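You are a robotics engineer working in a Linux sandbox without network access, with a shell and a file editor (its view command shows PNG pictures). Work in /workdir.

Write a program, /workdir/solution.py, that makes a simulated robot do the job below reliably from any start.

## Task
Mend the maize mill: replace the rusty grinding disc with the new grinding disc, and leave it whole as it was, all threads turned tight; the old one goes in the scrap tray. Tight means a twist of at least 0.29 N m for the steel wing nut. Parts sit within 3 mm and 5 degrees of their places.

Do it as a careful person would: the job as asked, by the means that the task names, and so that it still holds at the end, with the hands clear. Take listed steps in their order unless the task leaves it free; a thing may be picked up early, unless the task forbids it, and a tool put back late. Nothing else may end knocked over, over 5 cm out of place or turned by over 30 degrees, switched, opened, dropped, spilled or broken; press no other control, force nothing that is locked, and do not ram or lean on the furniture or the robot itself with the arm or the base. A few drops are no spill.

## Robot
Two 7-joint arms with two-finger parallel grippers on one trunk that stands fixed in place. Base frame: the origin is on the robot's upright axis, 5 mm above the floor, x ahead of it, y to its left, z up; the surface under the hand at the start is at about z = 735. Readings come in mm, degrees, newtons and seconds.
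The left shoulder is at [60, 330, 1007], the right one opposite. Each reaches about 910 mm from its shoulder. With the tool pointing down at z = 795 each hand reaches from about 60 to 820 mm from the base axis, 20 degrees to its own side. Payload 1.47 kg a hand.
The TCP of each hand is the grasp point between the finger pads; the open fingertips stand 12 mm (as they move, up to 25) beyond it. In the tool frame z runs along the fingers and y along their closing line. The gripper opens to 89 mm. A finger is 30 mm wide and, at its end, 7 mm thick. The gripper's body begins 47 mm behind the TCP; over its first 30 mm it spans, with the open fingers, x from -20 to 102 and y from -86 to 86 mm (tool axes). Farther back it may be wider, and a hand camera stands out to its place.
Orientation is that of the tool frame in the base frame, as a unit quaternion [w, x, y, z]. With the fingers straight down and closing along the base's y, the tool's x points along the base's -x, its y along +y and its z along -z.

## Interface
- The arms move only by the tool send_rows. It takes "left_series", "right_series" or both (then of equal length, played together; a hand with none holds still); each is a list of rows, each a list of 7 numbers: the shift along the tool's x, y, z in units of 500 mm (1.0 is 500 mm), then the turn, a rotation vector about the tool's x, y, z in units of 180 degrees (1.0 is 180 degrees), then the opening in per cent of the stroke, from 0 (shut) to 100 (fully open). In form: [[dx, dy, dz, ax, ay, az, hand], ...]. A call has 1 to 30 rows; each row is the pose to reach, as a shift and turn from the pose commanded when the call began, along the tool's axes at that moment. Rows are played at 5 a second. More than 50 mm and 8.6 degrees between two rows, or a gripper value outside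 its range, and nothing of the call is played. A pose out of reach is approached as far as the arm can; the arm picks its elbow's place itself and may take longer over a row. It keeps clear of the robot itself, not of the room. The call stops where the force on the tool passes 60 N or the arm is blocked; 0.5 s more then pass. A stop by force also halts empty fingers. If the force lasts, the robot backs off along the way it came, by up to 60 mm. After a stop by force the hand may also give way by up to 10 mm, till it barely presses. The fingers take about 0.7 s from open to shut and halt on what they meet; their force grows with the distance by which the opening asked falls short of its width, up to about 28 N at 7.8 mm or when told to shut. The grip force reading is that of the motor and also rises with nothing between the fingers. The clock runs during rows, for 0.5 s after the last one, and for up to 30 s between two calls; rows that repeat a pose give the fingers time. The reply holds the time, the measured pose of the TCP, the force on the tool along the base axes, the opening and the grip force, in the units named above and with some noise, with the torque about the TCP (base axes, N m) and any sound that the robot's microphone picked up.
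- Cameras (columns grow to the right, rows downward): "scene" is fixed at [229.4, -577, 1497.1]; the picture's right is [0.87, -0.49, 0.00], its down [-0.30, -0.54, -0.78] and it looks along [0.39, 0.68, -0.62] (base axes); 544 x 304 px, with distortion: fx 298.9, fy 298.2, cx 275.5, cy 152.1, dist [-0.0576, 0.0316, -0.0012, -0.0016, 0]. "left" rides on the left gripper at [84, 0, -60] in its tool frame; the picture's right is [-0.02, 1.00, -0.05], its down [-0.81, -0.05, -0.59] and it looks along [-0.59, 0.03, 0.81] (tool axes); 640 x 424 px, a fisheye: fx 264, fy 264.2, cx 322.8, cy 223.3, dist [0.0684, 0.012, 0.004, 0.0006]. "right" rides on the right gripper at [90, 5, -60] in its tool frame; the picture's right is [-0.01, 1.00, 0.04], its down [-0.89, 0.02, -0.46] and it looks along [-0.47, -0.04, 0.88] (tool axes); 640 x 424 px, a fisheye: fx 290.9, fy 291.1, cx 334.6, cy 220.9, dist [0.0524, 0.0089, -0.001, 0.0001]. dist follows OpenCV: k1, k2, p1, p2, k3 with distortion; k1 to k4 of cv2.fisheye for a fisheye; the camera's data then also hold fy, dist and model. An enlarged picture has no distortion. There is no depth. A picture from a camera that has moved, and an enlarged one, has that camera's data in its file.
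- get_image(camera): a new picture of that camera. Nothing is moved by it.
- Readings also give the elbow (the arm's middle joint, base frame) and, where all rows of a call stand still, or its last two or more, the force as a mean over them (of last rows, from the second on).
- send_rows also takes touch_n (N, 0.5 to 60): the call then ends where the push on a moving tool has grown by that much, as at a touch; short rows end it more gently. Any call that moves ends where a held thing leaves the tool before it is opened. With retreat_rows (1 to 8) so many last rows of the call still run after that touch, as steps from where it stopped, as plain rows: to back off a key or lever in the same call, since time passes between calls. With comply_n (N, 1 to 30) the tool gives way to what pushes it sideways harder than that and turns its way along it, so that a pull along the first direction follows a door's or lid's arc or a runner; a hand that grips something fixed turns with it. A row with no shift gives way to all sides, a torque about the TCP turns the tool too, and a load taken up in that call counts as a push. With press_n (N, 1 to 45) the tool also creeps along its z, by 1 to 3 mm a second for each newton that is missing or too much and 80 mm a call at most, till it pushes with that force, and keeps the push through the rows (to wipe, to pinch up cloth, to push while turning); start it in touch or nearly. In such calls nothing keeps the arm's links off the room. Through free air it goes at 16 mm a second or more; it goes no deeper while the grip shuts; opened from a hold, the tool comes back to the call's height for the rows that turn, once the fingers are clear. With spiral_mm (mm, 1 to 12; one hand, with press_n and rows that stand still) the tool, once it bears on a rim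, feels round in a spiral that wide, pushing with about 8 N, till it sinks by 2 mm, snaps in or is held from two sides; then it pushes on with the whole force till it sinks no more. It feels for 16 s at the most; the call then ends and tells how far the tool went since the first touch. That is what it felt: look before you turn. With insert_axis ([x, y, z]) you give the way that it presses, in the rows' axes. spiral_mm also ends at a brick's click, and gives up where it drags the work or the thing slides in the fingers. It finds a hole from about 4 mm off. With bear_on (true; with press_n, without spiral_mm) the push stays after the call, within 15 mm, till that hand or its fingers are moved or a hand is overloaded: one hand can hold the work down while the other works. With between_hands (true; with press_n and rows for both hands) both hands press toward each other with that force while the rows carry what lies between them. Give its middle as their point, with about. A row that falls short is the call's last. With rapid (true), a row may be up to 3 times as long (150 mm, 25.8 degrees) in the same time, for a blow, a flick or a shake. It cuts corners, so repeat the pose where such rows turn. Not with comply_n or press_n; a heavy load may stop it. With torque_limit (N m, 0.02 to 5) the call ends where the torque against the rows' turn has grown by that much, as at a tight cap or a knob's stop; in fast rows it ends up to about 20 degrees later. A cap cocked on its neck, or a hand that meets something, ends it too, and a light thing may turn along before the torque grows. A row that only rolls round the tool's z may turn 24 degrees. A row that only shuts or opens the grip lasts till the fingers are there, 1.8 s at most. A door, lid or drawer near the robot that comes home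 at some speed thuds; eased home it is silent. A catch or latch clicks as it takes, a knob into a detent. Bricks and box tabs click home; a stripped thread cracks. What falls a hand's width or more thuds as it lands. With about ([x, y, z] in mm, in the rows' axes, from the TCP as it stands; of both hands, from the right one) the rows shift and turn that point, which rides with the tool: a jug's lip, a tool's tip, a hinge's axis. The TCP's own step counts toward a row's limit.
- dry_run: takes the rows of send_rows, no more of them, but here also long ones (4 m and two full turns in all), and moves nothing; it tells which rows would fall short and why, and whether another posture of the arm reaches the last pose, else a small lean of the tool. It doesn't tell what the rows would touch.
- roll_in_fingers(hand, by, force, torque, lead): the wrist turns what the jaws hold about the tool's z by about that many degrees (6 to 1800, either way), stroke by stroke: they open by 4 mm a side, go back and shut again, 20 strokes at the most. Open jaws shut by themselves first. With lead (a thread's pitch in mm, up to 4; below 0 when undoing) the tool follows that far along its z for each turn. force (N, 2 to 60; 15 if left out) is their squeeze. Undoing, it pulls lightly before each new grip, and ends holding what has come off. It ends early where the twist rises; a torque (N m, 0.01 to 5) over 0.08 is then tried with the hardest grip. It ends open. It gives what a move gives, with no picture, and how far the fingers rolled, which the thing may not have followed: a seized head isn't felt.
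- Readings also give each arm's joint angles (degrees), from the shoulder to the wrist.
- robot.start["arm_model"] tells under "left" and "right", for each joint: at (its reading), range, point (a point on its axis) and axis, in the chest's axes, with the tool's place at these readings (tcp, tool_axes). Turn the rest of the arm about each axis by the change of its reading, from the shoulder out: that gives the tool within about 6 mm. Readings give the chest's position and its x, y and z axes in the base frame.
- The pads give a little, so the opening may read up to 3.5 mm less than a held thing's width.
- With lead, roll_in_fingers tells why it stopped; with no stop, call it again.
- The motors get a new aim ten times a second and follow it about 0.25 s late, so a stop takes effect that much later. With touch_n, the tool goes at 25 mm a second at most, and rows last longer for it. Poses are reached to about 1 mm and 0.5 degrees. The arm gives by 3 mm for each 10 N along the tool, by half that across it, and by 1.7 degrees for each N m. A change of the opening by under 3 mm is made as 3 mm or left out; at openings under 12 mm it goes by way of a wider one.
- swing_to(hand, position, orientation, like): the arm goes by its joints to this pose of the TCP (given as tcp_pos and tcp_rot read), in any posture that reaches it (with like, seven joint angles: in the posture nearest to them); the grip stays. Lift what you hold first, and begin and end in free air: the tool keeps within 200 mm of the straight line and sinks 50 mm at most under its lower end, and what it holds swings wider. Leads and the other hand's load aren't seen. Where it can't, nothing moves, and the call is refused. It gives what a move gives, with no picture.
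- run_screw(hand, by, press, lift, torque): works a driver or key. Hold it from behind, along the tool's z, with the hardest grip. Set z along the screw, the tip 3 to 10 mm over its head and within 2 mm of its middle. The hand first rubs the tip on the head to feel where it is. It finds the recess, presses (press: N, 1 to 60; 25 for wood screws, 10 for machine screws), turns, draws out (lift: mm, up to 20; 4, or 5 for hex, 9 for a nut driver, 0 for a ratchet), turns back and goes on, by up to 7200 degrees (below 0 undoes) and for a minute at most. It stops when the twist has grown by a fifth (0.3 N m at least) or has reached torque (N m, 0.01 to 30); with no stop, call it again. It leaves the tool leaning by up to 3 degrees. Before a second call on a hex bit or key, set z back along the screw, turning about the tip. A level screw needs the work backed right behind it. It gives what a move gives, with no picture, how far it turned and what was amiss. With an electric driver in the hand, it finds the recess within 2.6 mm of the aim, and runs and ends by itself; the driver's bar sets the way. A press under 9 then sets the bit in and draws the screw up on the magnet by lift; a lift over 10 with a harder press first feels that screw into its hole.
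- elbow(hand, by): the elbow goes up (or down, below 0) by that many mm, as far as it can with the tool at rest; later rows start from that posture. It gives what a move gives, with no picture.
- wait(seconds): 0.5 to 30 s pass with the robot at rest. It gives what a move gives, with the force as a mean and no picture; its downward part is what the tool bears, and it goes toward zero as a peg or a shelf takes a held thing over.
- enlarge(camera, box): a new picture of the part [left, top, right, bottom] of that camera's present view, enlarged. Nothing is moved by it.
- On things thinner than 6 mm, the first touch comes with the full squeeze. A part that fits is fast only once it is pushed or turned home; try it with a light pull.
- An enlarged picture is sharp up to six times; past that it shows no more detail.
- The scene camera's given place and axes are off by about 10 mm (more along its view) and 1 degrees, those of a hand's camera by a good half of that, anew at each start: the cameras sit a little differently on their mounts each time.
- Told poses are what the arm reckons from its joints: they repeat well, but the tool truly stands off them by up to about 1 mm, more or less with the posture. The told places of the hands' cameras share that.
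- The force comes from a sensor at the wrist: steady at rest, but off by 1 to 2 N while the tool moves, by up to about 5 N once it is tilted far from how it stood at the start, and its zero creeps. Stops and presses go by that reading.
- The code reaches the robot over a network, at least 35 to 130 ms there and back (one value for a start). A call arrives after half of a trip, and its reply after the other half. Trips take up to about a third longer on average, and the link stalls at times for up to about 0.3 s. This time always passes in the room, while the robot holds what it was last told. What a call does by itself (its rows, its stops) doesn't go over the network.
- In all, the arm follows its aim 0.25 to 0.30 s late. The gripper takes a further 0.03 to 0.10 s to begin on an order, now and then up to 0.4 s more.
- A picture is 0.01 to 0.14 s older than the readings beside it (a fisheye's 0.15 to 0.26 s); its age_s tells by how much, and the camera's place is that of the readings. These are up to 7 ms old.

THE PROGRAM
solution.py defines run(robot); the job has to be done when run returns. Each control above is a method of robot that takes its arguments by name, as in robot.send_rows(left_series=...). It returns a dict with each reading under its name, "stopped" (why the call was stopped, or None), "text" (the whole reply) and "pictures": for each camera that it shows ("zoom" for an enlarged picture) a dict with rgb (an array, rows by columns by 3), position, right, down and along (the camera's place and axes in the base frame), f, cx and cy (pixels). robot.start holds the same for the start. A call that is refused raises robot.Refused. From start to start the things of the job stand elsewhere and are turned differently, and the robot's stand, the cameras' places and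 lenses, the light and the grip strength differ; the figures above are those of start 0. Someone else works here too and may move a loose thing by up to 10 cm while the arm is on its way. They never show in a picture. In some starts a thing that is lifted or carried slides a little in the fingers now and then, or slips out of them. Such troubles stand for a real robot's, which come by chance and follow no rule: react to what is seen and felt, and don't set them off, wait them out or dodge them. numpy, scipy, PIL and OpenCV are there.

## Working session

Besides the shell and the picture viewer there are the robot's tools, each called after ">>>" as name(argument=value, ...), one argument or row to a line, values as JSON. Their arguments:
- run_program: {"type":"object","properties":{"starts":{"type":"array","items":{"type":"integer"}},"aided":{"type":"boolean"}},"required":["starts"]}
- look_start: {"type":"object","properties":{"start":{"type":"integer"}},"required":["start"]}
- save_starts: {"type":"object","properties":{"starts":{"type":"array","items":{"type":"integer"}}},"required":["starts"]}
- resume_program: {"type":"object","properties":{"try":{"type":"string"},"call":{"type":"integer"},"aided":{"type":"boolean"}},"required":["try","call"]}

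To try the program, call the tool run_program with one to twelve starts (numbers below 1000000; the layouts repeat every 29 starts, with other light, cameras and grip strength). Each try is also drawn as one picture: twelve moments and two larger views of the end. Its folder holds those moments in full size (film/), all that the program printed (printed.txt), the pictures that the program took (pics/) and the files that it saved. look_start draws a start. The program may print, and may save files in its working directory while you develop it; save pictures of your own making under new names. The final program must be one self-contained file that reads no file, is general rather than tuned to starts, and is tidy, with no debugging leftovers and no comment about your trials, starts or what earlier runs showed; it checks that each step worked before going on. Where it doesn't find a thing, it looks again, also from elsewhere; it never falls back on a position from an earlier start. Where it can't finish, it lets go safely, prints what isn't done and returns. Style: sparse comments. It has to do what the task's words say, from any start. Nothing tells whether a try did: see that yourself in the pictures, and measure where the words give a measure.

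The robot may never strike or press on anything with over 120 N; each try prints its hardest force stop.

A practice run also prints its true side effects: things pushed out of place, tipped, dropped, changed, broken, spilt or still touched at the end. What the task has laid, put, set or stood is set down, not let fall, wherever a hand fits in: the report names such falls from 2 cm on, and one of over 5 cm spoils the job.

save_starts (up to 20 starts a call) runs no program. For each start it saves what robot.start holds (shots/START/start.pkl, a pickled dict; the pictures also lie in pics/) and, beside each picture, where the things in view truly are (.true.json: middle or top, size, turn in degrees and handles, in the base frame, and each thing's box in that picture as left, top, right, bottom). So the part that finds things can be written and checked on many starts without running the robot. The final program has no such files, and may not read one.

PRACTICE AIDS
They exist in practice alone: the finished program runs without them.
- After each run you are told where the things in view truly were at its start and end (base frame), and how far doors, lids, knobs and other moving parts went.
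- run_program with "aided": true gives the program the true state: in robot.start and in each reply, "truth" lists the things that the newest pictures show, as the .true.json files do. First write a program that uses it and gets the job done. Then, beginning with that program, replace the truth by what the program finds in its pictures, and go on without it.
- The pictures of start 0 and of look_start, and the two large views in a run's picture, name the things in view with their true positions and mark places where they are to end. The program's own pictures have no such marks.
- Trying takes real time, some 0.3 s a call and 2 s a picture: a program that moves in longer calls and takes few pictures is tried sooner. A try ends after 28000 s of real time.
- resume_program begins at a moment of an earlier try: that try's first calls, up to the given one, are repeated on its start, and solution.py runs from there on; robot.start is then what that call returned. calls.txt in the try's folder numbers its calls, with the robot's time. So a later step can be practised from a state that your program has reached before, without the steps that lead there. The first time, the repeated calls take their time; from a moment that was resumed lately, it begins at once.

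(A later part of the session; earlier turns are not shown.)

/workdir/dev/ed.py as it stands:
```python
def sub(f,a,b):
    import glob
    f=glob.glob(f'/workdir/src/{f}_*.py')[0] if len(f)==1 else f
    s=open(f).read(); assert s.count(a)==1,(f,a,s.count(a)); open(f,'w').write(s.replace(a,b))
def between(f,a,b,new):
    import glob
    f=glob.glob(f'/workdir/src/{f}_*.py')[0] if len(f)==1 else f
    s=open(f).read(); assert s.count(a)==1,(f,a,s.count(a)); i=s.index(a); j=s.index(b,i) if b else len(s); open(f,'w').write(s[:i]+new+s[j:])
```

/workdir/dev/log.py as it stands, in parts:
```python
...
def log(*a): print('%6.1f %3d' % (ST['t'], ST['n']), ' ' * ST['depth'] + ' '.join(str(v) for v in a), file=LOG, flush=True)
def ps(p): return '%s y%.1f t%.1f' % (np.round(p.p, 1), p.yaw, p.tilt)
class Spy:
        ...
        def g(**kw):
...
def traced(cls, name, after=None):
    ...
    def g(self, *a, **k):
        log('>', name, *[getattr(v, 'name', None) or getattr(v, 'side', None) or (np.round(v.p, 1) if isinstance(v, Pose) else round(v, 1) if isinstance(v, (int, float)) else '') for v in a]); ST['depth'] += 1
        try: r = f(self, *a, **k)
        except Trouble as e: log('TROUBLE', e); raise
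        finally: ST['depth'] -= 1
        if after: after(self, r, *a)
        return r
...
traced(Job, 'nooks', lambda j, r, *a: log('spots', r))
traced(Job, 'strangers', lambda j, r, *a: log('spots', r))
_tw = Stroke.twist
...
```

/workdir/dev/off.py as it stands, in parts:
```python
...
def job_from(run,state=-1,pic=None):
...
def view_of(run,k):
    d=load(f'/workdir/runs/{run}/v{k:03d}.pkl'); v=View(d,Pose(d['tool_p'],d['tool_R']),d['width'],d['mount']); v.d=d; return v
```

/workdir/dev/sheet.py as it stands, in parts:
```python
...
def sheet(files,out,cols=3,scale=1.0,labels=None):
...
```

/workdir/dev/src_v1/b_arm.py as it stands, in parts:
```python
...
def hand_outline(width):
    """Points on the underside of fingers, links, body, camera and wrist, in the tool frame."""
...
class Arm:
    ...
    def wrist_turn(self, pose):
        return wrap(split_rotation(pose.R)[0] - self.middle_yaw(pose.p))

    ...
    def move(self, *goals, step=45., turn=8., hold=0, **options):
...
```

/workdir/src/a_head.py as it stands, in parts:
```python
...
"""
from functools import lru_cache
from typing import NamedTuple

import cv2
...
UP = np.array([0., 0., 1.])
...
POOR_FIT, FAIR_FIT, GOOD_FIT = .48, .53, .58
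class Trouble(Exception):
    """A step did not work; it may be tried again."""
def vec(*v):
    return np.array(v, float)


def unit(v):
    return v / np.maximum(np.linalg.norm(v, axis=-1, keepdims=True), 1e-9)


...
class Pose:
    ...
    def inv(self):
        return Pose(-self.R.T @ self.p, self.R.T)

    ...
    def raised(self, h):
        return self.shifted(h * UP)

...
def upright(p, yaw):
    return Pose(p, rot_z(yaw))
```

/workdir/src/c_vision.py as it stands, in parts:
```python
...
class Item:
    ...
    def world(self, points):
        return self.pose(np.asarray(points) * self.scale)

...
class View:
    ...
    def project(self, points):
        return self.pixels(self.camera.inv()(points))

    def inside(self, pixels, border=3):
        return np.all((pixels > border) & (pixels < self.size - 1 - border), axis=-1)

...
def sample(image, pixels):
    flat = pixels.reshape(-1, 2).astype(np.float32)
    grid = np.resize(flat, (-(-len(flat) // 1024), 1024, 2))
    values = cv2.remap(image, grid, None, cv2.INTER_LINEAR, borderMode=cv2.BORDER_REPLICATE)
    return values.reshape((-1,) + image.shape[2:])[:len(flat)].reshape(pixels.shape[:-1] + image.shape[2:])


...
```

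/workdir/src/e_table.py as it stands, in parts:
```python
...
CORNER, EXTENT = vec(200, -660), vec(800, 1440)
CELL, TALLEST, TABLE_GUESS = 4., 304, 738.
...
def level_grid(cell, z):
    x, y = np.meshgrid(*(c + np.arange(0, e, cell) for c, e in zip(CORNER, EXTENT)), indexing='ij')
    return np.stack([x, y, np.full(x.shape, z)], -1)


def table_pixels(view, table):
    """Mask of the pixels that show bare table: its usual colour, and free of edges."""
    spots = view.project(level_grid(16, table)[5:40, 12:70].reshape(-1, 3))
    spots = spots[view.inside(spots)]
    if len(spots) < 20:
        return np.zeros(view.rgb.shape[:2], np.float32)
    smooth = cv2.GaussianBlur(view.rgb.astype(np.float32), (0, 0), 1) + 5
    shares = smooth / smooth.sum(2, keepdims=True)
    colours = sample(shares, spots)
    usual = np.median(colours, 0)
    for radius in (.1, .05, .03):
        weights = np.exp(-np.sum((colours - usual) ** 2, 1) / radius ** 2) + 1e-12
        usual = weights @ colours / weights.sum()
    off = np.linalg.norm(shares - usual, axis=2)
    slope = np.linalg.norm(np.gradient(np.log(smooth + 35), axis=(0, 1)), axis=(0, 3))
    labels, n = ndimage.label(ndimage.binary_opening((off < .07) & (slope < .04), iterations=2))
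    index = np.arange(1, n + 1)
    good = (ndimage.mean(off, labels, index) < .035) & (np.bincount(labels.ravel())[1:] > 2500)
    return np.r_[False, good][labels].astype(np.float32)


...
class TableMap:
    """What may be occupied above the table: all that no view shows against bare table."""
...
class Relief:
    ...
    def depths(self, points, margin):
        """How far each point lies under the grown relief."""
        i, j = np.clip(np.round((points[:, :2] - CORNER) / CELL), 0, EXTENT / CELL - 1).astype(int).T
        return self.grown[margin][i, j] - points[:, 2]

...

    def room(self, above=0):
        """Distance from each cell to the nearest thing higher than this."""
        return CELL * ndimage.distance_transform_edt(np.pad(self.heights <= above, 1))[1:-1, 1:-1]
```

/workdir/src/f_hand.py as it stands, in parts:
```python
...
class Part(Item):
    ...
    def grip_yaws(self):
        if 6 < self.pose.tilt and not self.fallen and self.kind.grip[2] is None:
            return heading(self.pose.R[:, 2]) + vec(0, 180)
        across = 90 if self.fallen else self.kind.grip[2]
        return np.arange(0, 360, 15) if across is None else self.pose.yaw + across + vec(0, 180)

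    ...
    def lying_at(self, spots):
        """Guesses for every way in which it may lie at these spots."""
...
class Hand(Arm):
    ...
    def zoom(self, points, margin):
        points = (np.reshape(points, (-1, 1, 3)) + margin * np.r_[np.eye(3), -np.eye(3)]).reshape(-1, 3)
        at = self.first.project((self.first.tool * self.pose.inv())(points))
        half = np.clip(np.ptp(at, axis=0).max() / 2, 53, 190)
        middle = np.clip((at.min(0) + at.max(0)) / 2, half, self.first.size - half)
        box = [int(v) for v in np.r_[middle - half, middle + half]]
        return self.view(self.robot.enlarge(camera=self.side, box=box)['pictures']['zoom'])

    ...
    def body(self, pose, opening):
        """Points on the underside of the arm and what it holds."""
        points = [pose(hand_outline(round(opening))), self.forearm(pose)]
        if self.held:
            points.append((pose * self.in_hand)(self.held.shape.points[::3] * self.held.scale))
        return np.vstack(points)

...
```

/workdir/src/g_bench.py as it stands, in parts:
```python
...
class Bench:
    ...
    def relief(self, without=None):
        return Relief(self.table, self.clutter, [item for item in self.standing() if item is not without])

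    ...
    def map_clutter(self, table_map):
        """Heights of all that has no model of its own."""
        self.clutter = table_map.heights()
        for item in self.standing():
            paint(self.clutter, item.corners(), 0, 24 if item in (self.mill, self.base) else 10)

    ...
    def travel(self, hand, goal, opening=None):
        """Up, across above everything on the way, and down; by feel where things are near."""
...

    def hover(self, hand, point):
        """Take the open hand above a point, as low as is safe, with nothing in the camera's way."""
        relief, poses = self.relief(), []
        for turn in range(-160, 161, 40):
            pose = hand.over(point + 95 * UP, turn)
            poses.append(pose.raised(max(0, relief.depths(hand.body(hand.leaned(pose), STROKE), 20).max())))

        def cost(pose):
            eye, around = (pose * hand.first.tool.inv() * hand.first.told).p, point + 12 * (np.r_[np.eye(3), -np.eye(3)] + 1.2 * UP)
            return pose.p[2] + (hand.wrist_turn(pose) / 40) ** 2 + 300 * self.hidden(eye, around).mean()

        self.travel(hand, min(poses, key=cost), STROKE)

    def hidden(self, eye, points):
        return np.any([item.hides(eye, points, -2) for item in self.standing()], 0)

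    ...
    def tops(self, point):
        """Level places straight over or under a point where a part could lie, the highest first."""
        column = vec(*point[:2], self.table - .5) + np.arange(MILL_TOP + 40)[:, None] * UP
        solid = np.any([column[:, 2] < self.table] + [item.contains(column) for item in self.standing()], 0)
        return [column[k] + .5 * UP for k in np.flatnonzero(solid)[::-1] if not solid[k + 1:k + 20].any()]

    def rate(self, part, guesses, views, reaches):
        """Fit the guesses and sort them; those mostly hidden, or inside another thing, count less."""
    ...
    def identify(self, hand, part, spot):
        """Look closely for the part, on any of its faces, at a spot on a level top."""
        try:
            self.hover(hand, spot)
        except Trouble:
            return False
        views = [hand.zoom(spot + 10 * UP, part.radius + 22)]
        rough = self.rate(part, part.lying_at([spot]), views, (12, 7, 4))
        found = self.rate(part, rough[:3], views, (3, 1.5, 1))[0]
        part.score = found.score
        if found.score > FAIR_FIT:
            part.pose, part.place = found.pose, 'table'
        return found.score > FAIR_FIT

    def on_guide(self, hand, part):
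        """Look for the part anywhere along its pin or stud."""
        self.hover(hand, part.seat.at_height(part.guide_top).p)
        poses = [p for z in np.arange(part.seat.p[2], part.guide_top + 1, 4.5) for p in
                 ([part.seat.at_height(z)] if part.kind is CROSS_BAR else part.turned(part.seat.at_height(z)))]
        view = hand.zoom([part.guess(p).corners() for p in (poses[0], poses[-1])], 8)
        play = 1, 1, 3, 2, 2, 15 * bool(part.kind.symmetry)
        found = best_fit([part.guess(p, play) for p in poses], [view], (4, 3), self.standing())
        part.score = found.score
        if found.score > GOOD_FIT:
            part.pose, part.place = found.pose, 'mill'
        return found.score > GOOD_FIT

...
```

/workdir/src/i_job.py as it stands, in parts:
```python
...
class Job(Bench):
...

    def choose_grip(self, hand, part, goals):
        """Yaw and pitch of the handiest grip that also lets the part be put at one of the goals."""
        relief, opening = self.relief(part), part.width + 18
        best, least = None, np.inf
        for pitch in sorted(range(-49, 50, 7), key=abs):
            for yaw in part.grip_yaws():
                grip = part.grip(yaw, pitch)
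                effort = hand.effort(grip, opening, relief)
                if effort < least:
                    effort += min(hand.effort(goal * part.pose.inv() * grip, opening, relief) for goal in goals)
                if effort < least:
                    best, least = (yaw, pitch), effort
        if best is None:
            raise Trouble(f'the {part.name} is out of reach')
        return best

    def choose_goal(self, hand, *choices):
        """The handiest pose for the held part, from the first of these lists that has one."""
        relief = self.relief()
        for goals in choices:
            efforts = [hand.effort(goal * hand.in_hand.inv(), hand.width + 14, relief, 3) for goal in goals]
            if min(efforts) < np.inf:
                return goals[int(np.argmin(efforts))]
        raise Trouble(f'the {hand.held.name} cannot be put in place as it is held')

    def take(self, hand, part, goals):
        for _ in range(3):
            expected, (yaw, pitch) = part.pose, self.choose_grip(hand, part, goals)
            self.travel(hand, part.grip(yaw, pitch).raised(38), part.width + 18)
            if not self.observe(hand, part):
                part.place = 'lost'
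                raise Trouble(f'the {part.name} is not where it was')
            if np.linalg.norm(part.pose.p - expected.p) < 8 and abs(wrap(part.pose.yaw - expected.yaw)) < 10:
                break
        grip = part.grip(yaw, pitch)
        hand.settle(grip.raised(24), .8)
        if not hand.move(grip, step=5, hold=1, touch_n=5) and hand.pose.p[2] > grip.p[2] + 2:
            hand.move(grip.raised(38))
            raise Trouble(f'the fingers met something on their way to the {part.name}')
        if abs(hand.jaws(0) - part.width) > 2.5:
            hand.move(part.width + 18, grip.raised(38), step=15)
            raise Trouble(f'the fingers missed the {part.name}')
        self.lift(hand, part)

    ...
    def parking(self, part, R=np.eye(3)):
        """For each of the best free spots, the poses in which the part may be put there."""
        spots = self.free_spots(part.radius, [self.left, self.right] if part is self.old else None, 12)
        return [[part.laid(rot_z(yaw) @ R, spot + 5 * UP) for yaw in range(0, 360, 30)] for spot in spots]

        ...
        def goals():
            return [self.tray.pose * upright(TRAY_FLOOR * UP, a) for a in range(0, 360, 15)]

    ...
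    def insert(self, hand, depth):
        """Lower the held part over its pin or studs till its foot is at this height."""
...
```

>>> run_program(
  starts=[20,23,26],
  aided=true,
)

```text
start 20: the program ran to its end; ended at 1276 s after 574 calls; force stops 0; side effects: none; picture: runs/018_start20/film.png
truly, at the start (base frame, mm): new grinding disc middle [483.0, 413.0, 747.0], turned -45.0 degrees; brass thrust cup middle [663.0, 130.0, 883.0], turned -85.0 degrees; mill bridge middle [663.0, 130.0, 910.0], turned -85.0 degrees; steel wing nut middle [593.0, 124.0, 915.0], turned 7.0 degrees; steel wing nut middle [733.0, 136.0, 916.0], turned 44.0 degrees; rusty grinding disc middle [663.0, 130.0, 863.0], turned -85.0 degrees; scrap top [709.0, -222.0, 739.0], turned -91.0 degrees; jar of honey middle [618.0, 353.0, 788.0], turned 17.0 degrees
truly, at the end (base frame, mm): new grinding disc middle [483.0, 413.0, 747.0], turned -45.0 degrees; brass thrust cup middle [665.0, 77.0, 761.0], turned -26.0 degrees; mill bridge middle [464.0, 232.0, 765.0], turned -90.0 degrees; steel wing nut middle [639.0, 48.0, 762.0], turned -180.0 degrees; steel wing nut middle [476.0, -126.0, 746.0], turned 146.0 degrees; rusty grinding disc middle [484.0, 0.0, 747.0], turned 30.0 degrees; scrap top [709.0, -222.0, 739.0], turned -91.0 degrees; jar of honey middle [618.0, 353.0, 788.0], turned 17.0 degrees
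dropped on purpose
the fingers met something on their way to the near wing nut
the fingers met something on their way to the near wing nut
near wing nut table 0 [632.  62. 753.]
dropped on purpose
far wing nut table 0 [ 475. -126.  736.]
bridge table 0 [465. 232. 736.]
dropped on purpose
the brass cup was not found
the brass cup was not found
brass cup lost 1 [614.  42. 926.]
dropped on purpose
rusty disc table 0 [484.  -0. 735.]
The mill is mended.

start 23: the program ran to its end; ended at 671 s after 378 calls; force stops 0; side effects: cm rusty was dropped, not set down; picture: runs/018_start23/film.png
truly, at the start (base frame, mm): new grinding disc middle [420.0, 267.0, 758.0], turned 133.0 degrees; brass thrust cup middle [603.0, 121.0, 881.0], turned -95.0 degrees; mill bridge middle [603.0, 121.0, 905.0], turned -95.0 degrees; steel wing nut middle [539.0, 126.0, 911.0], turned 82.0 degrees; steel wing nut middle [666.0, 116.0, 909.0], turned -95.0 degrees; rusty grinding disc middle [603.0, 121.0, 863.0], turned -95.0 degrees; scrap top [544.0, -193.0, 751.0], turned -49.0 degrees
truly, at the end (base frame, mm): new grinding disc middle [420.0, 267.0, 758.0], turned 133.0 degrees; brass thrust cup middle [516.0, -10.0, 759.0], turned -38.0 degrees; mill bridge middle [407.0, 63.0, 774.0], turned -122.0 degrees; steel wing nut middle [407.0, -74.0, 757.0], turned 145.0 degrees; steel wing nut middle [456.0, 622.0, 757.0], turned -150.0 degrees; rusty grinding disc middle [503.0, 61.0, 758.0], turned -102.0 degrees; scrap top [544.0, -193.0, 751.0], turned -49.0 degrees; blue plastic beaker middle [601.0, 445.0, 795.0], turned 42.0 degrees
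dropped on purpose
the fingers missed the near wing nut
near wing nut table 0 [407. -74. 747.]
dropped on purpose
far wing nut table 0 [456. 622. 747.]
bridge table 0 [408.  64. 748.]
dropped on purpose
the fingers met something on their way to the brass cup
the fingers met something on their way to the brass cup
brass cup table 91 [511. -16. 758.]
dropped on purpose
rusty disc table 0 [503.  61. 747.]
The mill is mended.

start 26: the program ran to its end; ended at 899 s after 435 calls; force stops 3, the hardest at 94 N; side effects: toilet roll was pushed out of place; picture: runs/018_start26/film.png
truly, at the start (base frame, mm): new grinding disc middle [495.0, 218.0, 749.0], turned 162.0 degrees; brass thrust cup middle [618.0, 130.0, 876.0], turned -93.0 degrees; mill bridge middle [618.0, 130.0, 901.0], turned -93.0 degrees; steel wing nut middle [553.0, 134.0, 905.0], turned -93.0 degrees; steel wing nut middle [683.0, 126.0, 905.0], turned 39.0 degrees; rusty grinding disc middle [618.0, 130.0, 857.0], turned -93.0 degrees; scrap top [636.0, -190.0, 743.0], turned -96.0 degrees
truly, at the end (base frame, mm): new grinding disc middle [493.0, 220.0, 749.0], turned 162.0 degrees; brass thrust cup middle [485.0, 17.0, 750.0], turned -112.0 degrees; mill bridge middle [433.0, 21.0, 767.0], turned -120.0 degrees; steel wing nut middle [483.0, 70.0, 746.0], turned 87.0 degrees; steel wing nut middle [581.0, 74.0, 764.0], turned -79.0 degrees; rusty grinding disc middle [469.0, -116.0, 749.0], turned 59.0 degrees; scrap top [636.0, -190.0, 743.0], turned -96.0 degrees; toilet roll middle [393.0, 422.0, 786.0], turned 36.0 degrees; jar of honey middle [475.0, 586.0, 791.0], turned 39.0 degrees
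dropped on purpose
near wing nut table 0 [530. 160. 739.]
dropped on purpose
the left hand could not get to its place
the left hand could not get to its place
far wing nut table 0 [580.  73. 754.]
bridge table 0 [433.  20. 738.]
dropped on purpose
the left hand could not get to its place
the left hand could not get to its place
brass cup table 91 [532. 147. 750.]
dropped on purpose
rusty disc table 0 [ 469. -116.  739.]
The mill is mended.
```

```bash
cd /workdir && grep -E "DROP|= seen True|TROUBLE|= grip|stopped|reach\b|NEWPLACE|> take|> stand_up" runs/018_start26/log.txt | sed -E 's/ +/ /g' | uniq | sed -n '/DROP far/,$p' | sed -E 's/the force on the tool//; s/\(left hand\)//; s/ m \[[^]]*\]//' | cut -c1-230 | head -60
```

```text
 373.9 199 DROP far wing nut (-34, -60)
 379.4 203 TROUBLE dropped on purpose
 416.8 222 NEWPLACE toilet roll [484. 424. 786.] -> [435. 414. 787.] tilt 1
 422.4 225 NEWPLACE toilet roll [435. 414. 787.] -> [457. 394. 806.] tilt 31
 427.7 228 NEWPLACE toilet roll [457. 394. 806.] -> [393. 422. 786.] tilt 0
 478.0 239 = seen True far wing nut score 0.73 [580.2 73.1 754.4] y-79.3 t0.0 TRUE d [-0.8 -0.9 0.4] y-79.0 t0
 478.0 239 > take left far wing nut 
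 478.0 239 = grip (np.float64(10.743118424875547), -14)
 488.9 242 . send l 23 {'touch_n': 5} [581.5, 72.8, 872.5] w 58.0 f [0.8, 0.2, -0.1] q [44, 21, -17, 110, -4, 38, -136] / stopped in row 15 :  changed by as much as was asked; the commanded pose now lies on the row's line, as far 
 495.9 246 . send l 23 {'touch_n': 5} [580.0, 72.7, 872.4] w 57.6 f [1.4, -0.6, 0.6] q [42, 20, -14, 110, -6, 38, -136] / stopped in row 15 :  changed by as much as was asked; the commanded pose now lies on the row's line, as far 
 503.0 250 . send l 23 {'touch_n': 5} [580.5, 72.9, 872.3] w 57.6 f [0.8, -0.7, 0.6] q [40, 20, -12, 110, -7, 38, -135] / stopped in row 15 :  changed by as much as was asked; the commanded pose now lies on the row's line, as far 
 503.8 251 TROUBLE the left hand could not get to its place
 503.8 251 > take left far wing nut 
 503.8 251 = grip (np.float64(10.743118424875547), -14)
 510.0 254 . send l 22 {'touch_n': 5} [580.6, 72.7, 872.5] w 57.6 f [1.1, -1.1, 1.0] q [38, 20, -10, 110, -8, 38, -134] / stopped in row 14 :  changed by as much as was asked; the commanded pose now lies on the row's line, as far 
 516.8 258 . send l 22 {'touch_n': 5} [580.8, 74.2, 875.3] w 57.6 f [0.6, -1.0, -0.3] q [36, 19, -8, 111, -9, 38, -133] / stopped in row 13 :  changed by as much as was asked; the commanded pose now lies on the row's line, as far 
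 523.7 262 . send l 22 {'touch_n': 5} [580.7, 73.2, 872.5] w 57.6 f [0.6, -1.2, 0.4] q [34, 20, -6, 110, -10, 39, -133] / stopped in row 14 :  changed by as much as was asked; the commanded pose now lies on the row's line, as far 
 524.5 263 TROUBLE the left hand could not get to its place
 524.5 263 > take left bridge 
 524.5 263 = grip (np.float64(176.80019623017498), 0)
 532.6 266 = seen True bridge score 0.69 [617.4 129. 873.1] y-3.3 t0.0 TRUE d [-0.6 -1. 0.1] y-93.0 t0
 539.2 270 NEWPLACE mill bridge [618. 130. 901.] -> [618. 130. 945.] tilt 0
 548.0 276 . send l 24 {'touch_n': 4} [432.5, 20.4, 802.9] w 5.6 f [0.7, 0.2, -2.3] q [55, 17, -16, 124, 7, 38, 4] / stopped in row 7 :  changed by as much as was asked; the commanded pose now lies on the row's line, as far along 
 549.8 278 = seen True bridge score 0.71 [432.6 20.5 738.3] y-30.1 t0.0 TRUE d [-0.4 -0.5 -0.7] y-120.0 t0
 549.8 278 > take left brass cup 
 549.8 278 = grip (np.int64(195), 0)
 555.2 281 = seen True brass cup score 0.83 [617.6 129.2 867. ] y-3.2 t0.0 TRUE d [-0.4 -0.8 -1. ] y-92.0 t0
 560.9 285 NEWPLACE brass thrust cup [618. 130. 876.] -> [618. 130. 895.] tilt 0
 560.9 286 DROP brass cup (-38, 55)
 564.9 289 NEWPLACE steel wing nut [581. 74. 764.] -> [517. 123. 746.] tilt 121
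 566.1 290 TROUBLE dropped on purpose
 628.4 322 . send l 4 [434.8, 455.5, 856.3] w 88.8 f [-0.3, 1.0, 3.1] q [46, -8, -64, 140, -11, 44, -110] / stopped in row 3 :  passed its limit at 60 N (the readings are from after the stop); the commanded pose is now the measure
 631.5 325 . send l 3 [435.3, 456.7, 856.2] w 89.2 f [0.6, 0.8, 3.2] q [46, -8, -64, 140, -11, 44, -111] / stopped in row 2 :  passed its limit at 80 N (the readings are from after the stop); the commanded pose is now the measured
 634.6 328 . send l 3 [435.6, 456.9, 856.2] w 89.2 f [0.7, 0.0, 2.8] q [45, -8, -64, 140, -11, 44, -111] / stopped in row 2 :  passed its limit at 94 N (the readings are from after the stop); the commanded pose is now the measured
 635.4 329 TROUBLE the left hand could not get to its place
 688.4 338 = seen True brass cup score 0.83 [532.3 147.4 750.3] y103.6 t90.9 TRUE d [ 7.3 1.4 15.3] y103.0 t90
 688.4 338 > stand_up left brass cup
 688.4 338 > take left brass cup 
 688.4 338 = grip (np.float64(373.637245588964), -21)
 699.6 341 . send l 11 {'touch_n': 5} [524.6, 145.1, 847.9] w 42.8 f [-1.6, 0.1, 1.6] q [46, 8, -22, 135, -26, 21, -118] / stopped in row 4 :  changed by as much as was asked; the commanded pose now lies on the row's line, as far 
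 704.8 345 . send l 11 {'touch_n': 5} [524.0, 145.7, 848.2] w 42.8 f [-0.7, 0.1, 2.2] q [44, 8, -20, 134, -26, 22, -119] / stopped in row 4 :  changed by as much as was asked; the commanded pose now lies on the row's line, as far 
 709.2 349 . send l 11 {'touch_n': 5} [526.0, 129.5, 868.4] w 42.4 f [-9.8, 1.0, -3.3] q [43, 6, -17, 133, -26, 24, -119] / stopped in row 1 :  changed by as much as was asked; the commanded pose now lies on the row's line, as far
 710.2 350 TROUBLE the left hand could not get to its place
 710.2 350 > stand_up left brass cup
 710.2 350 > take left brass cup 
 710.2 350 = grip (np.float64(373.637245588964), -21)
 716.3 353 . send l 28 {'touch_n': 5} [529.3, 144.6, 892.9] w 40.8 f [0.0, 0.3, 1.5] q [40, 3, -16, 132, -24, 29, -121] / stopped in row 13 :  changed by as much as was asked; the commanded pose now lies on the row's line, as far 
 722.8 357 . send l 28 {'touch_n': 5} [523.8, 144.5, 891.6] w 40.8 f [0.1, 0.0, 0.4] q [39, 2, -15, 133, -25, 29, -121] / stopped in row 12 :  changed by as much as was asked; the commanded pose now lies on the row's line, as far 
 727.8 361 . send l 28 {'touch_n': 5} [524.4, 145.4, 924.2] w 41.2 f [0.9, -0.7, -0.1] q [39, -1, -14, 131, -22, 35, -124] / stopped in row 5 :  changed by as much as was asked; the commanded pose now lies on the row's line, as fa
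 728.6 362 TROUBLE the left hand could not get to its place
 728.6 362 > take left rusty disc 
 728.6 362 = grip (np.int64(165), 0)
 735.8 365 = seen True rusty disc score 0.69 [617.9 128.8 845.7] y-2.2 t0.0 TRUE d [-0.1 -1.2 -0.3] y-92.0 t0
 742.2 369 NEWPLACE rusty grinding disc [618. 130. 857.] -> [618. 130. 895.] tilt 0
 742.2 370 DROP rusty disc (-90, 70)
 746.5 373 NEWPLACE brass thrust cup [525. 146. 750.] -> [501. 57. 750.] tilt 90
 746.5 373 NEWPLACE steel wing nut [517. 123. 746.] -> [483. 70. 746.] tilt 102
 747.6 374 NEWPLACE brass thrust cup [501. 57. 750.] -> [485. 17. 750.] tilt 90
 747.6 374 TROUBLE dropped on purpose
 851.9 411 = seen True rusty disc score 0.72 [523.7 175.5 748.9] y-73.6 t14.8 TRUE d [-2.3 1.5 12.9] y-73.0 t15
```

```bash
cd /workdir && grep -E "spots|> identify|> travel|> hover" runs/018_start26/log.txt | awk '$1>379 && $1<430 || $1>566 && $1<630' | sed -E 's/ +/ /g; s/array//g' | grep -v identify | cut -c1-200; cd dev; python - <<'E'
from off import *
j=job_from('018_start26',0)
c=j.relief().heights
im=cv2.applyColorMap(np.clip(c*1.2,0,255).astype(np.uint8),cv2.COLORMAP_JET); im[c==0]=0
im=cv2.resize(im[::-1,::-1],None,fx=2,fy=2,interpolation=cv2.INTER_NEAREST)
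for p in ((484,424),(475,586)):
    i,k=((np.array(p)-CORNER)/CELL).astype(int); print(p,c[i-18:i+19:3,k])
a=view_of('018_start26',5).rgb[...,::-1]
sheet([im,a],'s.jpg',2,1)
E
```

```text
 379.4 203 > travel left [566.8 48. 848.9] 88.7
 385.6 206 > travel left [ 515.3 17.1 1130. ] 88.7
 392.5 210 > travel left [ 584.4 38.2 1130. ] 88.7
 398.4 214 > travel left [ 565.9 108. 1130. ] 88.7
 404.2 218 spots [([538. , 390. , 738.85]), ([474.6 , 381.97, 738.85]), ([516. , 412. , 738.85]), ([519.08, 440.92, 738.85]), ([530.4 , 468. , 738.85]), ([457.18, 493.79, 738.85])]
 404.2 218 > travel left [538. 390. 833.9] 88.7
 412.6 221 > travel left [474.6 382. 833.9] 88.7
 417.9 224 > travel left [516. 412. 833.9] 88.7
 423.5 227 > travel left [519.1 440.9 833.9] 88.7
 428.9 230 > travel left [530.4 468. 833.9] 88.7
 566.1 290 > travel left [567.1 208.8 845. ] 88.7
 571.7 293 > travel left [ 525.9 165.2 1130. ] 88.7
 583.2 298 > travel left [ 625.5 194.8 1130. ] 88.7
 589.0 302 > travel left [ 550. 266.3 1130. ] 88.7
 594.7 306 spots [([513.63, 121.88, 738.85]), ([680. , 158. , 738.85]), ([476. , 22. , 738.85]), ([440. , 42. , 738.85]), ([435.01, 456.81, 738.85]), ([ 612. , -104. , 738.85])]
 594.7 306 > travel left [513.6 121.9 879.4] 88.7
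 605.8 310 > travel left [680. 158. 938.3] 88.7
 614.0 314 > travel left [476. 22. 833.9] 88.7
 619.0 317 > travel left [440. 42. 833.9] 88.7
 622.8 320 > travel left [435. 456.8 833.9] 88.7
(484, 424) [  0.  48. 104. 112.   0.   0.   0.   0.   0.   0.  16.  32.   0.]
(475, 586) [  0.   0.   0.   8. 112. 120. 128. 128. 120. 104.  24.   0.   0.]
```

View /workdir/dev/s.jpg

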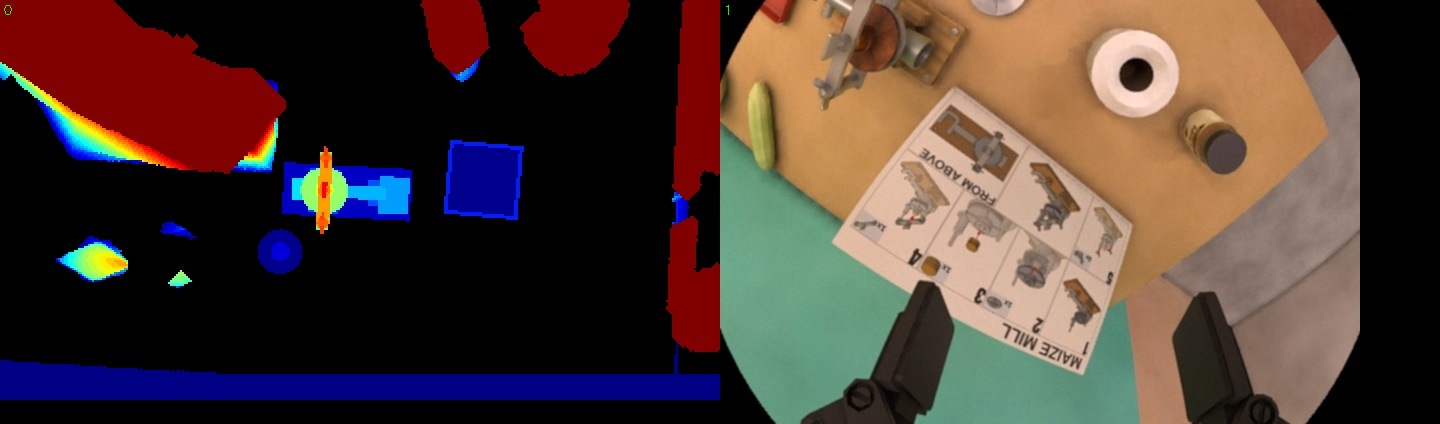

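```bash
cd /workdir/dev; cat > t10.py <<'E'
from off import *
def survey_views(run):
    j=job_from(run,0); V=[j.right.first,j.left.first]
    for k in range(19):
        v=view_of(run,k); v.mount=(j.left if v.d['side']=='left' else j.right).mount
        if v.lens is not None: V.append(v)
    return j,V
if __name__=='__main__':
    j,V=survey_views('018_start26'); T=TableMap(V,j.table); ims=[]
    for v,m in zip(V,T.masks):
        u=v.project(vec(484,424,j.table+40))
        if v.inside(u):
            im=v.rgb[...,::-1].copy(); im[(m>0)&(np.indices(m.shape).sum(0)%4==0)]=(255,0,0)
            ims.append(cv2.resize(cv2.getRectSubPix(im,(200,200),(float(round(u[0]))+.5,float(round(u[1]))+.5)),None,fx=1.6,fy=1.6))
    sheet(ims,'s.jpg',4,1)
E
python t10.py
```

```text
(no output)
```

View /workdir/dev/s.jpg

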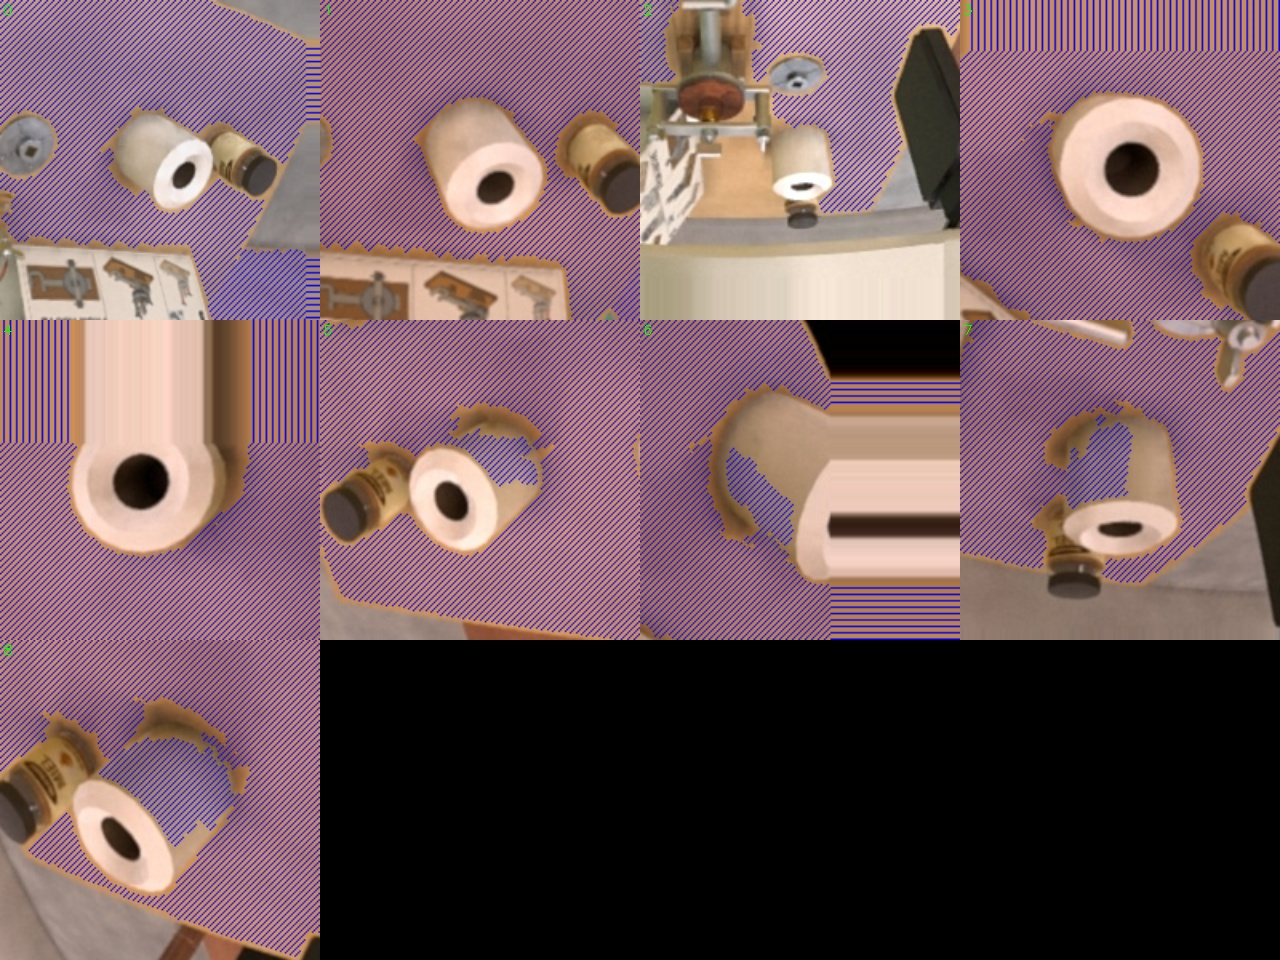

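```bash
cd /workdir/dev; python - <<'E'
from t10 import *
j,V=survey_views('018_start26'); ims=[]
for view in (V[7],V[9],V[10]):
    table=j.table
    spots = view.project(level_grid(16, table)[5:40, 12:70].reshape(-1, 3)); spots = spots[view.inside(spots)]
    smooth = cv2.GaussianBlur(view.rgb.astype(np.float32), (0, 0), 1) + 5
    shares = smooth / smooth.sum(2, keepdims=True); colours = sample(shares, spots); usual = np.median(colours, 0)
    for radius in (.1, .05, .03):
        weights = np.exp(-np.sum((colours - usual) ** 2, 1) / radius ** 2) + 1e-12; usual = weights @ colours / weights.sum()
    pale=(shares-usual)@unit(1/3-usual)
    slope = np.linalg.norm(np.gradient(np.log(smooth + 35), axis=(0, 1)), axis=(0, 3))
    print(usual*100)
    ims+=[view.rgb[...,::-1],cv2.applyColorMap(np.clip(128+pale/.06*128,0,255).astype(np.uint8),cv2.COLORMAP_JET)]
sheet(ims,'s.jpg',2,.75)
E
```

```text
[46.53 33.08 20.39]
[45.85 32.79 21.35]
[45.82 32.91 21.27]
```

View /workdir/dev/s.jpg

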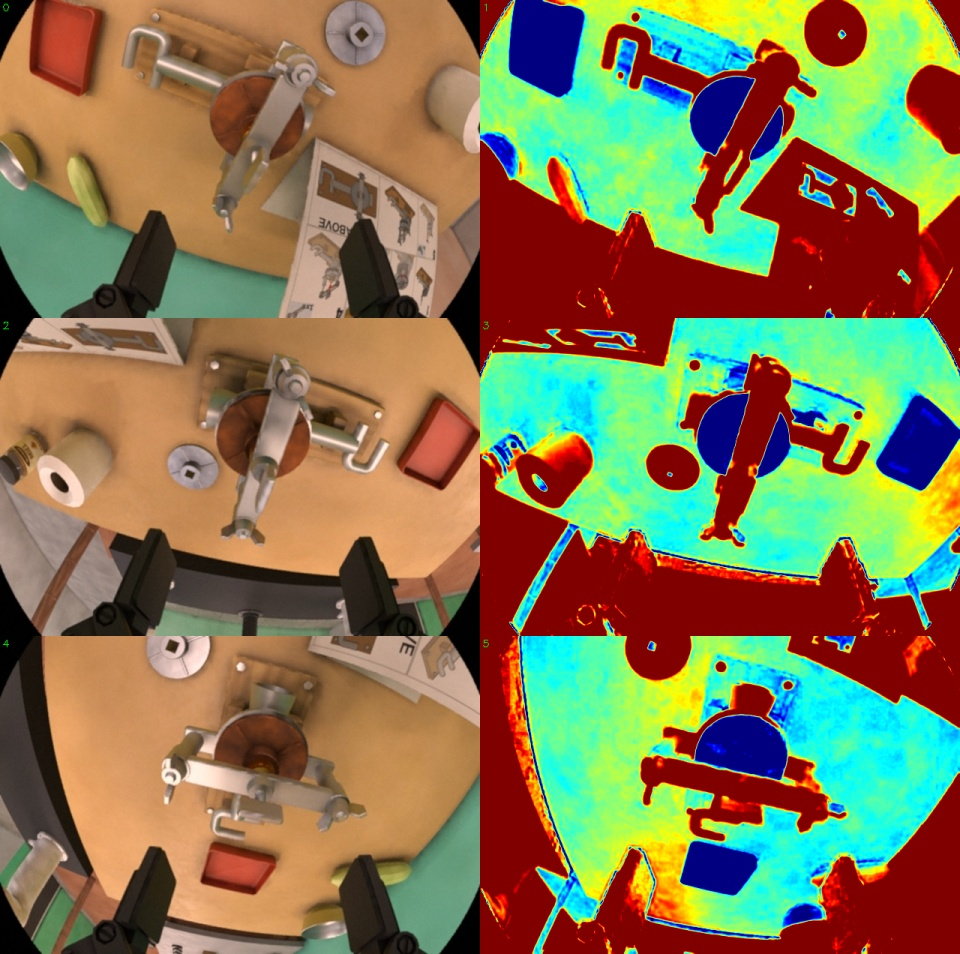

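```bash
cd /workdir/dev; cat > t11.py <<'E'
from t10 import *
import os
from multiprocessing import Pool
def mk(lim,cs,op):
  def table_pixels(view, table):
    spots = view.project(level_grid(16, table)[5:40, 12:70].reshape(-1, 3))
    spots = spots[view.inside(spots)]
    if len(spots) < 20: return np.zeros(view.rgb.shape[:2], np.float32)
    smooth = cv2.GaussianBlur(view.rgb.astype(np.float32), (0, 0), 1) + 5
    shares = smooth / smooth.sum(2, keepdims=True)
    colours = sample(shares, spots); usual = np.median(colours, 0)
    for radius in (.1, .05, .03):
        weights = np.exp(-np.sum((colours - usual) ** 2, 1) / radius ** 2) + 1e-12; usual = weights @ colours / weights.sum()
    off = np.linalg.norm(shares - usual, axis=2)
    slope = np.linalg.norm(np.gradient(np.dstack([np.log(smooth + 35), cs*shares]), axis=(0, 1)), axis=(0, 3))
    labels, n = ndimage.label(ndimage.binary_opening((off < lim) & (slope < .04), iterations=op))
    index = np.arange(1, n + 1)
    good = (ndimage.mean(off, labels, index) < .035) & (np.bincount(labels.ravel())[1:] > 2500)
    return np.r_[False, good][labels].astype(np.float32)
  return table_pixels
VAR=eval(sys.argv[1])
def go(run):
    try: j,V=survey_views(run)
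    except Exception as e: return None
    T={}
    for v in V[2:]:
        for t in v.d['truth'] or []:
            if 'centre' in t and not any(w in t['name'] for w in ('disc','cup','nut','bridge','scrap')) and t['foot_top_z'][0]<j.table+30 and t['foot_top_z'][0]>j.table-5: T[t['name'],tuple(t['centre'])]=t
    out=[]
    for var in VAR:
        ns['table_pixels']=mk(*var); j.map_clutter(TableMap(V,j.table)); H=j.relief().grown[4]; G=level_grid(CELL,0); c=[]
        for t in T.values():
            m=np.linalg.norm(G[...,:2]-t['centre'][:2],axis=2)<.4*min(t['size'][:2])
            if m.any(): c.append((round(float(np.mean(H[m]>t['foot_top_z'][1]-10)),2),t['name'][-5:]))
        out.append((min(c,default=(1,'')), int(100*np.mean(j.relief().room()[35:125,115:290]>30))))
    return run,out
if __name__=='__main__':
    R={}
    for f in sorted(glob.glob('/workdir/runs/01*/state*.pkl')): R[f.split('/')[-2].split('_')[1]]=f.split('/')[-2]
    cv2.setNumThreads(1)
    for r in Pool(2).map(go,list(R.values())+['017_start26'],1):
        if r: print(r[0],' | '.join('%.2f %5s %2d'%(*a,b) for a,b in r[1]))
E
OMP_NUM_THREADS=1 python t11.py "[(.07,0,2),(.04,0,2),(.045,7,2),(.04,7,3),(.032,5,2)]"
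```

```text
010_start106 1.00 aflet 72 | 1.00 aflet 72 | 1.00 aflet 72 | 1.00 aflet 72 | 1.00 aflet 72
010_start39 1.00  roll 48 | 1.00  roll 48 | 1.00  roll 48 | 1.00  roll 48 | 1.00  roll 48
010_start4 1.00 aflet 71 | 1.00 aflet 71 | 1.00 aflet 71 | 1.00 aflet 71 | 1.00 aflet 71
010_start8 1.00 aflet 73 | 1.00 aflet 73 | 1.00 aflet 73 | 1.00 aflet 73 | 1.00 aflet 73
014_start112 1.00 aflet 68 | 1.00 aflet 68 | 1.00 aflet 68 | 1.00 aflet 68 | 1.00 aflet 68
014_start115 1.00 honey 69 | 1.00 honey 69 | 1.00 honey 68 | 1.00 honey 68 | 1.00 honey 68
014_start118 1.00 aflet 63 | 1.00 aflet 63 | 1.00 aflet 62 | 1.00 aflet 62 | 1.00 aflet 63
015_start116 1.00  roll 60 | 1.00  roll 59 | 1.00  roll 59 | 1.00  roll 59 | 1.00  roll 59
015_start117 1.00 aflet 76 | 1.00 aflet 76 | 1.00 aflet 76 | 1.00 aflet 76 | 1.00 aflet 76
015_start119 1.00 aflet 72 | 1.00 aflet 72 | 1.00 aflet 72 | 1.00 aflet 72 | 1.00 aflet 72
015_start121 1.00  roll 70 | 1.00  roll 70 | 1.00  roll 70 | 1.00  roll 69 | 1.00  roll 70
015_start122 1.00  roll 57 | 1.00  roll 57 | 1.00  roll 56 | 1.00  roll 56 | 1.00  roll 56
015_start125 1.00 aflet 61 | 1.00 aflet 61 | 1.00 aflet 60 | 1.00 aflet 60 | 1.00 aflet 61
015_start127 0.91 leach 60 | 0.91 leach 60 | 0.93 leach 59 | 0.93 leach 59 | 0.92 leach 59
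015_start128 1.00 aflet 64 | 1.00 aflet 64 | 1.00 aflet 64 | 1.00 aflet 64 | 1.00 aflet 64
015_start129 1.00 aflet 60 | 1.00 aflet 60 | 1.00 aflet 60 | 1.00 aflet 60 | 1.00 aflet 60
015_start130 0.93 aflet 66 | 1.00 aflet 66 | 1.00 aflet 66 | 1.00 aflet 66 | 1.00 aflet 66
015_start131 1.00 aflet 62 | 1.00 aflet 62 | 1.00 aflet 61 | 1.00 aflet 61 | 1.00 aflet 61
015_start133 0.71 leach 48 | 0.71 leach 48 | 0.78 leach 47 | 0.79 leach 47 | 0.77 leach 47
018_start20 1.00 aflet 66 | 1.00 aflet 66 | 1.00 aflet 65 | 1.00 aflet 65 | 1.00 aflet 65
018_start23 1.00 aches 57 | 1.00 aches 57 | 1.00 aches 56 | 1.00 aches 56 | 1.00 aches 56
018_start26 0.00  roll 55 | 1.00  roll 49 | 1.00  roll 48 | 1.00  roll 48 | 1.00  roll 48
017_start26 1.00 aflet 63 | 1.00 aflet 63 | 1.00 aflet 63 | 1.00 aflet 63 | 1.00 aflet 63
```

```bash
cd /workdir && python - <<'E'
import sys; sys.path.insert(0,'dev')
from ed import *
sub('e',"np.gradient(np.log(smooth + 35), axis=(0, 1))","np.gradient(np.dstack([np.log(smooth + 35), 7 * shares]), axis=(0, 1))")
sub('e',"(off < .07)","(off < .04)")
sub('e','''    def room(self, above=0):''','''    def meets(self, points):
        return self.depths(points, 4).max() > 7

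    def room(self, above=0):''')
sub('g',"    def hover(self, hand, point):\n        \"\"\"Take the open hand above a point, as low as is safe, with nothing in the camera's way.\"\"\"","    def hover(self, hand, point, height=95):\n        \"\"\"Take the open hand at least this far above a point, with nothing in the camera's way.\"\"\"")
sub('g',"point + 95 * UP","point + height * UP")
between('g',"            eye, around = (pose * hand.first","        self.travel(hand, min(poses, key=cost)",'''            eye = (pose * hand.first.tool.inv() * hand.first.told).p
            blocked = self.hidden(eye, point + 15 * UP + 12 * np.r_[np.eye(3), -np.eye(3)]).mean()
            return pose.p[2] + (hand.wrist_turn(pose) / 40) ** 2 + 300 * blocked

''')
between('g',"        \"\"\"Look closely for the part, on any of its faces, at a spot on a level top.\"\"\"","    def on_guide(",'''        """Look for the part, on any of its faces, at a spot: from high up and, if it seems to be there, closely."""
        for height, least in ((190, .38), (95, FAIR_FIT)):
            try:
                self.hover(hand, spot, height)
            except Trouble:
                return False
            views = [hand.zoom(spot + 10 * UP, part.radius + 22)]
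            rough = self.rate(part, part.lying_at([spot]), views, (12, 7, 4))
            found = self.rate(part, rough[:3], views, (3, 1.5, 1))[0]
            part.score = found.score
            if found.score < least:
                return False
        part.pose, part.place = found.pose, 'table'
        return True

''')
between('i',"    def choose_grip(","    def choose_goal(",'''    def choose_grip(self, hand, part, goals):
        """Yaw, pitch and opening of the handiest grip that also lets the part be put at one of the goals."""
        relief, loose = self.relief(part), part.place == 'table'
        best, least = None, np.inf
        for pitch, yaw, spare in product(sorted(range(-49, 50, 7), key=abs), part.grip_yaws(), (18, 7) if loose else (18,)):
            grip, opening = part.grip(yaw, pitch), part.width + spare
            effort = hand.effort(grip, opening, relief) - 4 * spare
            effort += 500 * (loose and relief.meets(grip(hand_outline(round(opening)))))
            if effort < least:
                effort += min(hand.effort(goal * part.pose.inv() * grip, part.width + 18, relief) for goal in goals)
            if effort < least:
                best, least = (yaw, pitch, opening), effort
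        if best is None:
            raise Trouble(f'the {part.name} is out of reach')
        return best

''')
sub('i',"""            expected, (yaw, pitch) = part.pose, self.choose_grip(hand, part, goals)
            self.travel(hand, part.grip(yaw, pitch).raised(38), part.width + 18)""","""            expected, (yaw, pitch, opening) = part.pose, self.choose_grip(hand, part, goals)
            self.travel(hand, part.grip(yaw, pitch).raised(38), opening)""")
sub('i',"hand.move(part.width + 18, grip.raised(38), step=15)","hand.move(opening, grip.raised(38), step=15)")
sub('a',"from functools import lru_cache\n","from functools import lru_cache\nfrom itertools import product\n")
sub('dev/log.py',"traced(Job, 'strangers'","traced(Job, 'rate', lambda j, r, *a: len(r) == 3 and log('rated %.2f' % r[0].score, ps(r[0].pose)))\ntraced(Job, 'strangers'")
E
cd dev; python - <<'E'
from t10 import *
j,V=survey_views('018_start20'); j.map_clutter(TableMap(V,j.table))
for p,xy in zip(j.parts[:3],((484,0),(468,236),(432,590))): p.pose,p.place=upright([*xy,j.table],0),'table'
for part,yaws in ((j.cup,[0]),(j.nuts[0],[0,45,90])):
  for at in ((-50,-49),(-38,-58),(-38,55),(-45,-80),(-36,-135),(-80,-30),(-80,30),(-100,0),(40,-60)):
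    s=''
    for a in yaws:
        part.place='lost'; part.pose=upright(j.tops(j.mill.world([*at,0]))[-1],a); part.place='table'
        try:
            y,pi,o=j.choose_grip(j.left,part,j.parking(part)[0]); g=part.grip(y,pi)
            s+=' | y%4d p%3d o%2d meets %d depth %4.0f'%(y,pi,o-part.width+.1,j.relief(part).meets(g(hand_outline(round(o)))),j.relief(part).depths(j.left.body(g,o),4).max()-4)
        except Trouble as e: s+=' | '+str(e)
    print(part.name[-3:],at,s)
  part.place='lost'
E
```

```text
cup (-50, -49)  | y  60 p-21 o18 meets 1 depth   88
cup (-38, -58)  | y  60 p-14 o18 meets 1 depth   81
cup (-38, 55)  | y 315 p-21 o18 meets 1 depth   88
cup (-45, -80)  | y  45 p -7 o 7 meets 1 depth   25
cup (-36, -135)  | y  75 p -7 o18 meets 1 depth   45
cup (-80, -30)  | y  60 p-21 o18 meets 1 depth   94
cup (-80, 30)  | y 315 p-21 o18 meets 1 depth  128
cup (-100, 0)  | y  15 p-21 o18 meets 1 depth   90
cup (40, -60)  | y 120 p  0 o 7 meets 1 depth   71
nut (-50, -49)  | y  90 p-21 o18 meets 1 depth   91 | y 135 p-14 o 7 meets 1 depth   96 | y 360 p-14 o 7 meets 1 depth  121
nut (-38, -58)  | y  90 p-14 o18 meets 1 depth   87 | y 135 p-14 o 7 meets 1 depth   96 | y 360 p-21 o 7 meets 1 depth   96
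nut (-38, 55)  | y 270 p-28 o18 meets 1 depth   90 | y 315 p-21 o18 meets 1 depth   73 | y 180 p 21 o18 meets 1 depth  121
nut (-45, -80)  | y  90 p -7 o18 meets 1 depth   44 | y 135 p -7 o 7 meets 1 depth   71 | y 180 p 14 o 7 meets 1 depth   69
nut (-36, -135)  | y  90 p -7 o18 meets 1 depth   41 | y 135 p  7 o18 meets 1 depth   44 | y 180 p -7 o18 meets 1 depth   39
nut (-80, -30)  | y  90 p-28 o 7 meets 1 depth  122 | y 135 p 14 o 7 meets 1 depth  173 | y 360 p-14 o18 meets 1 depth  168
nut (-80, 30)  | y 270 p-28 o 7 meets 1 depth  122 | y 315 p-21 o18 meets 1 depth   89 | y 360 p-21 o18 meets 1 depth  164
nut (-100, 0)  | y  90 p-35 o 7 meets 1 depth  173 | y 315 p-21 o18 meets 1 depth  164 | y 360 p-21 o18 meets 1 depth   47
nut (40, -60)  | y  90 p  0 o18 meets 1 depth   94 | y 135 p  0 o 7 meets 1 depth   87 | y 180 p  0 o 7 meets 1 depth   96
```

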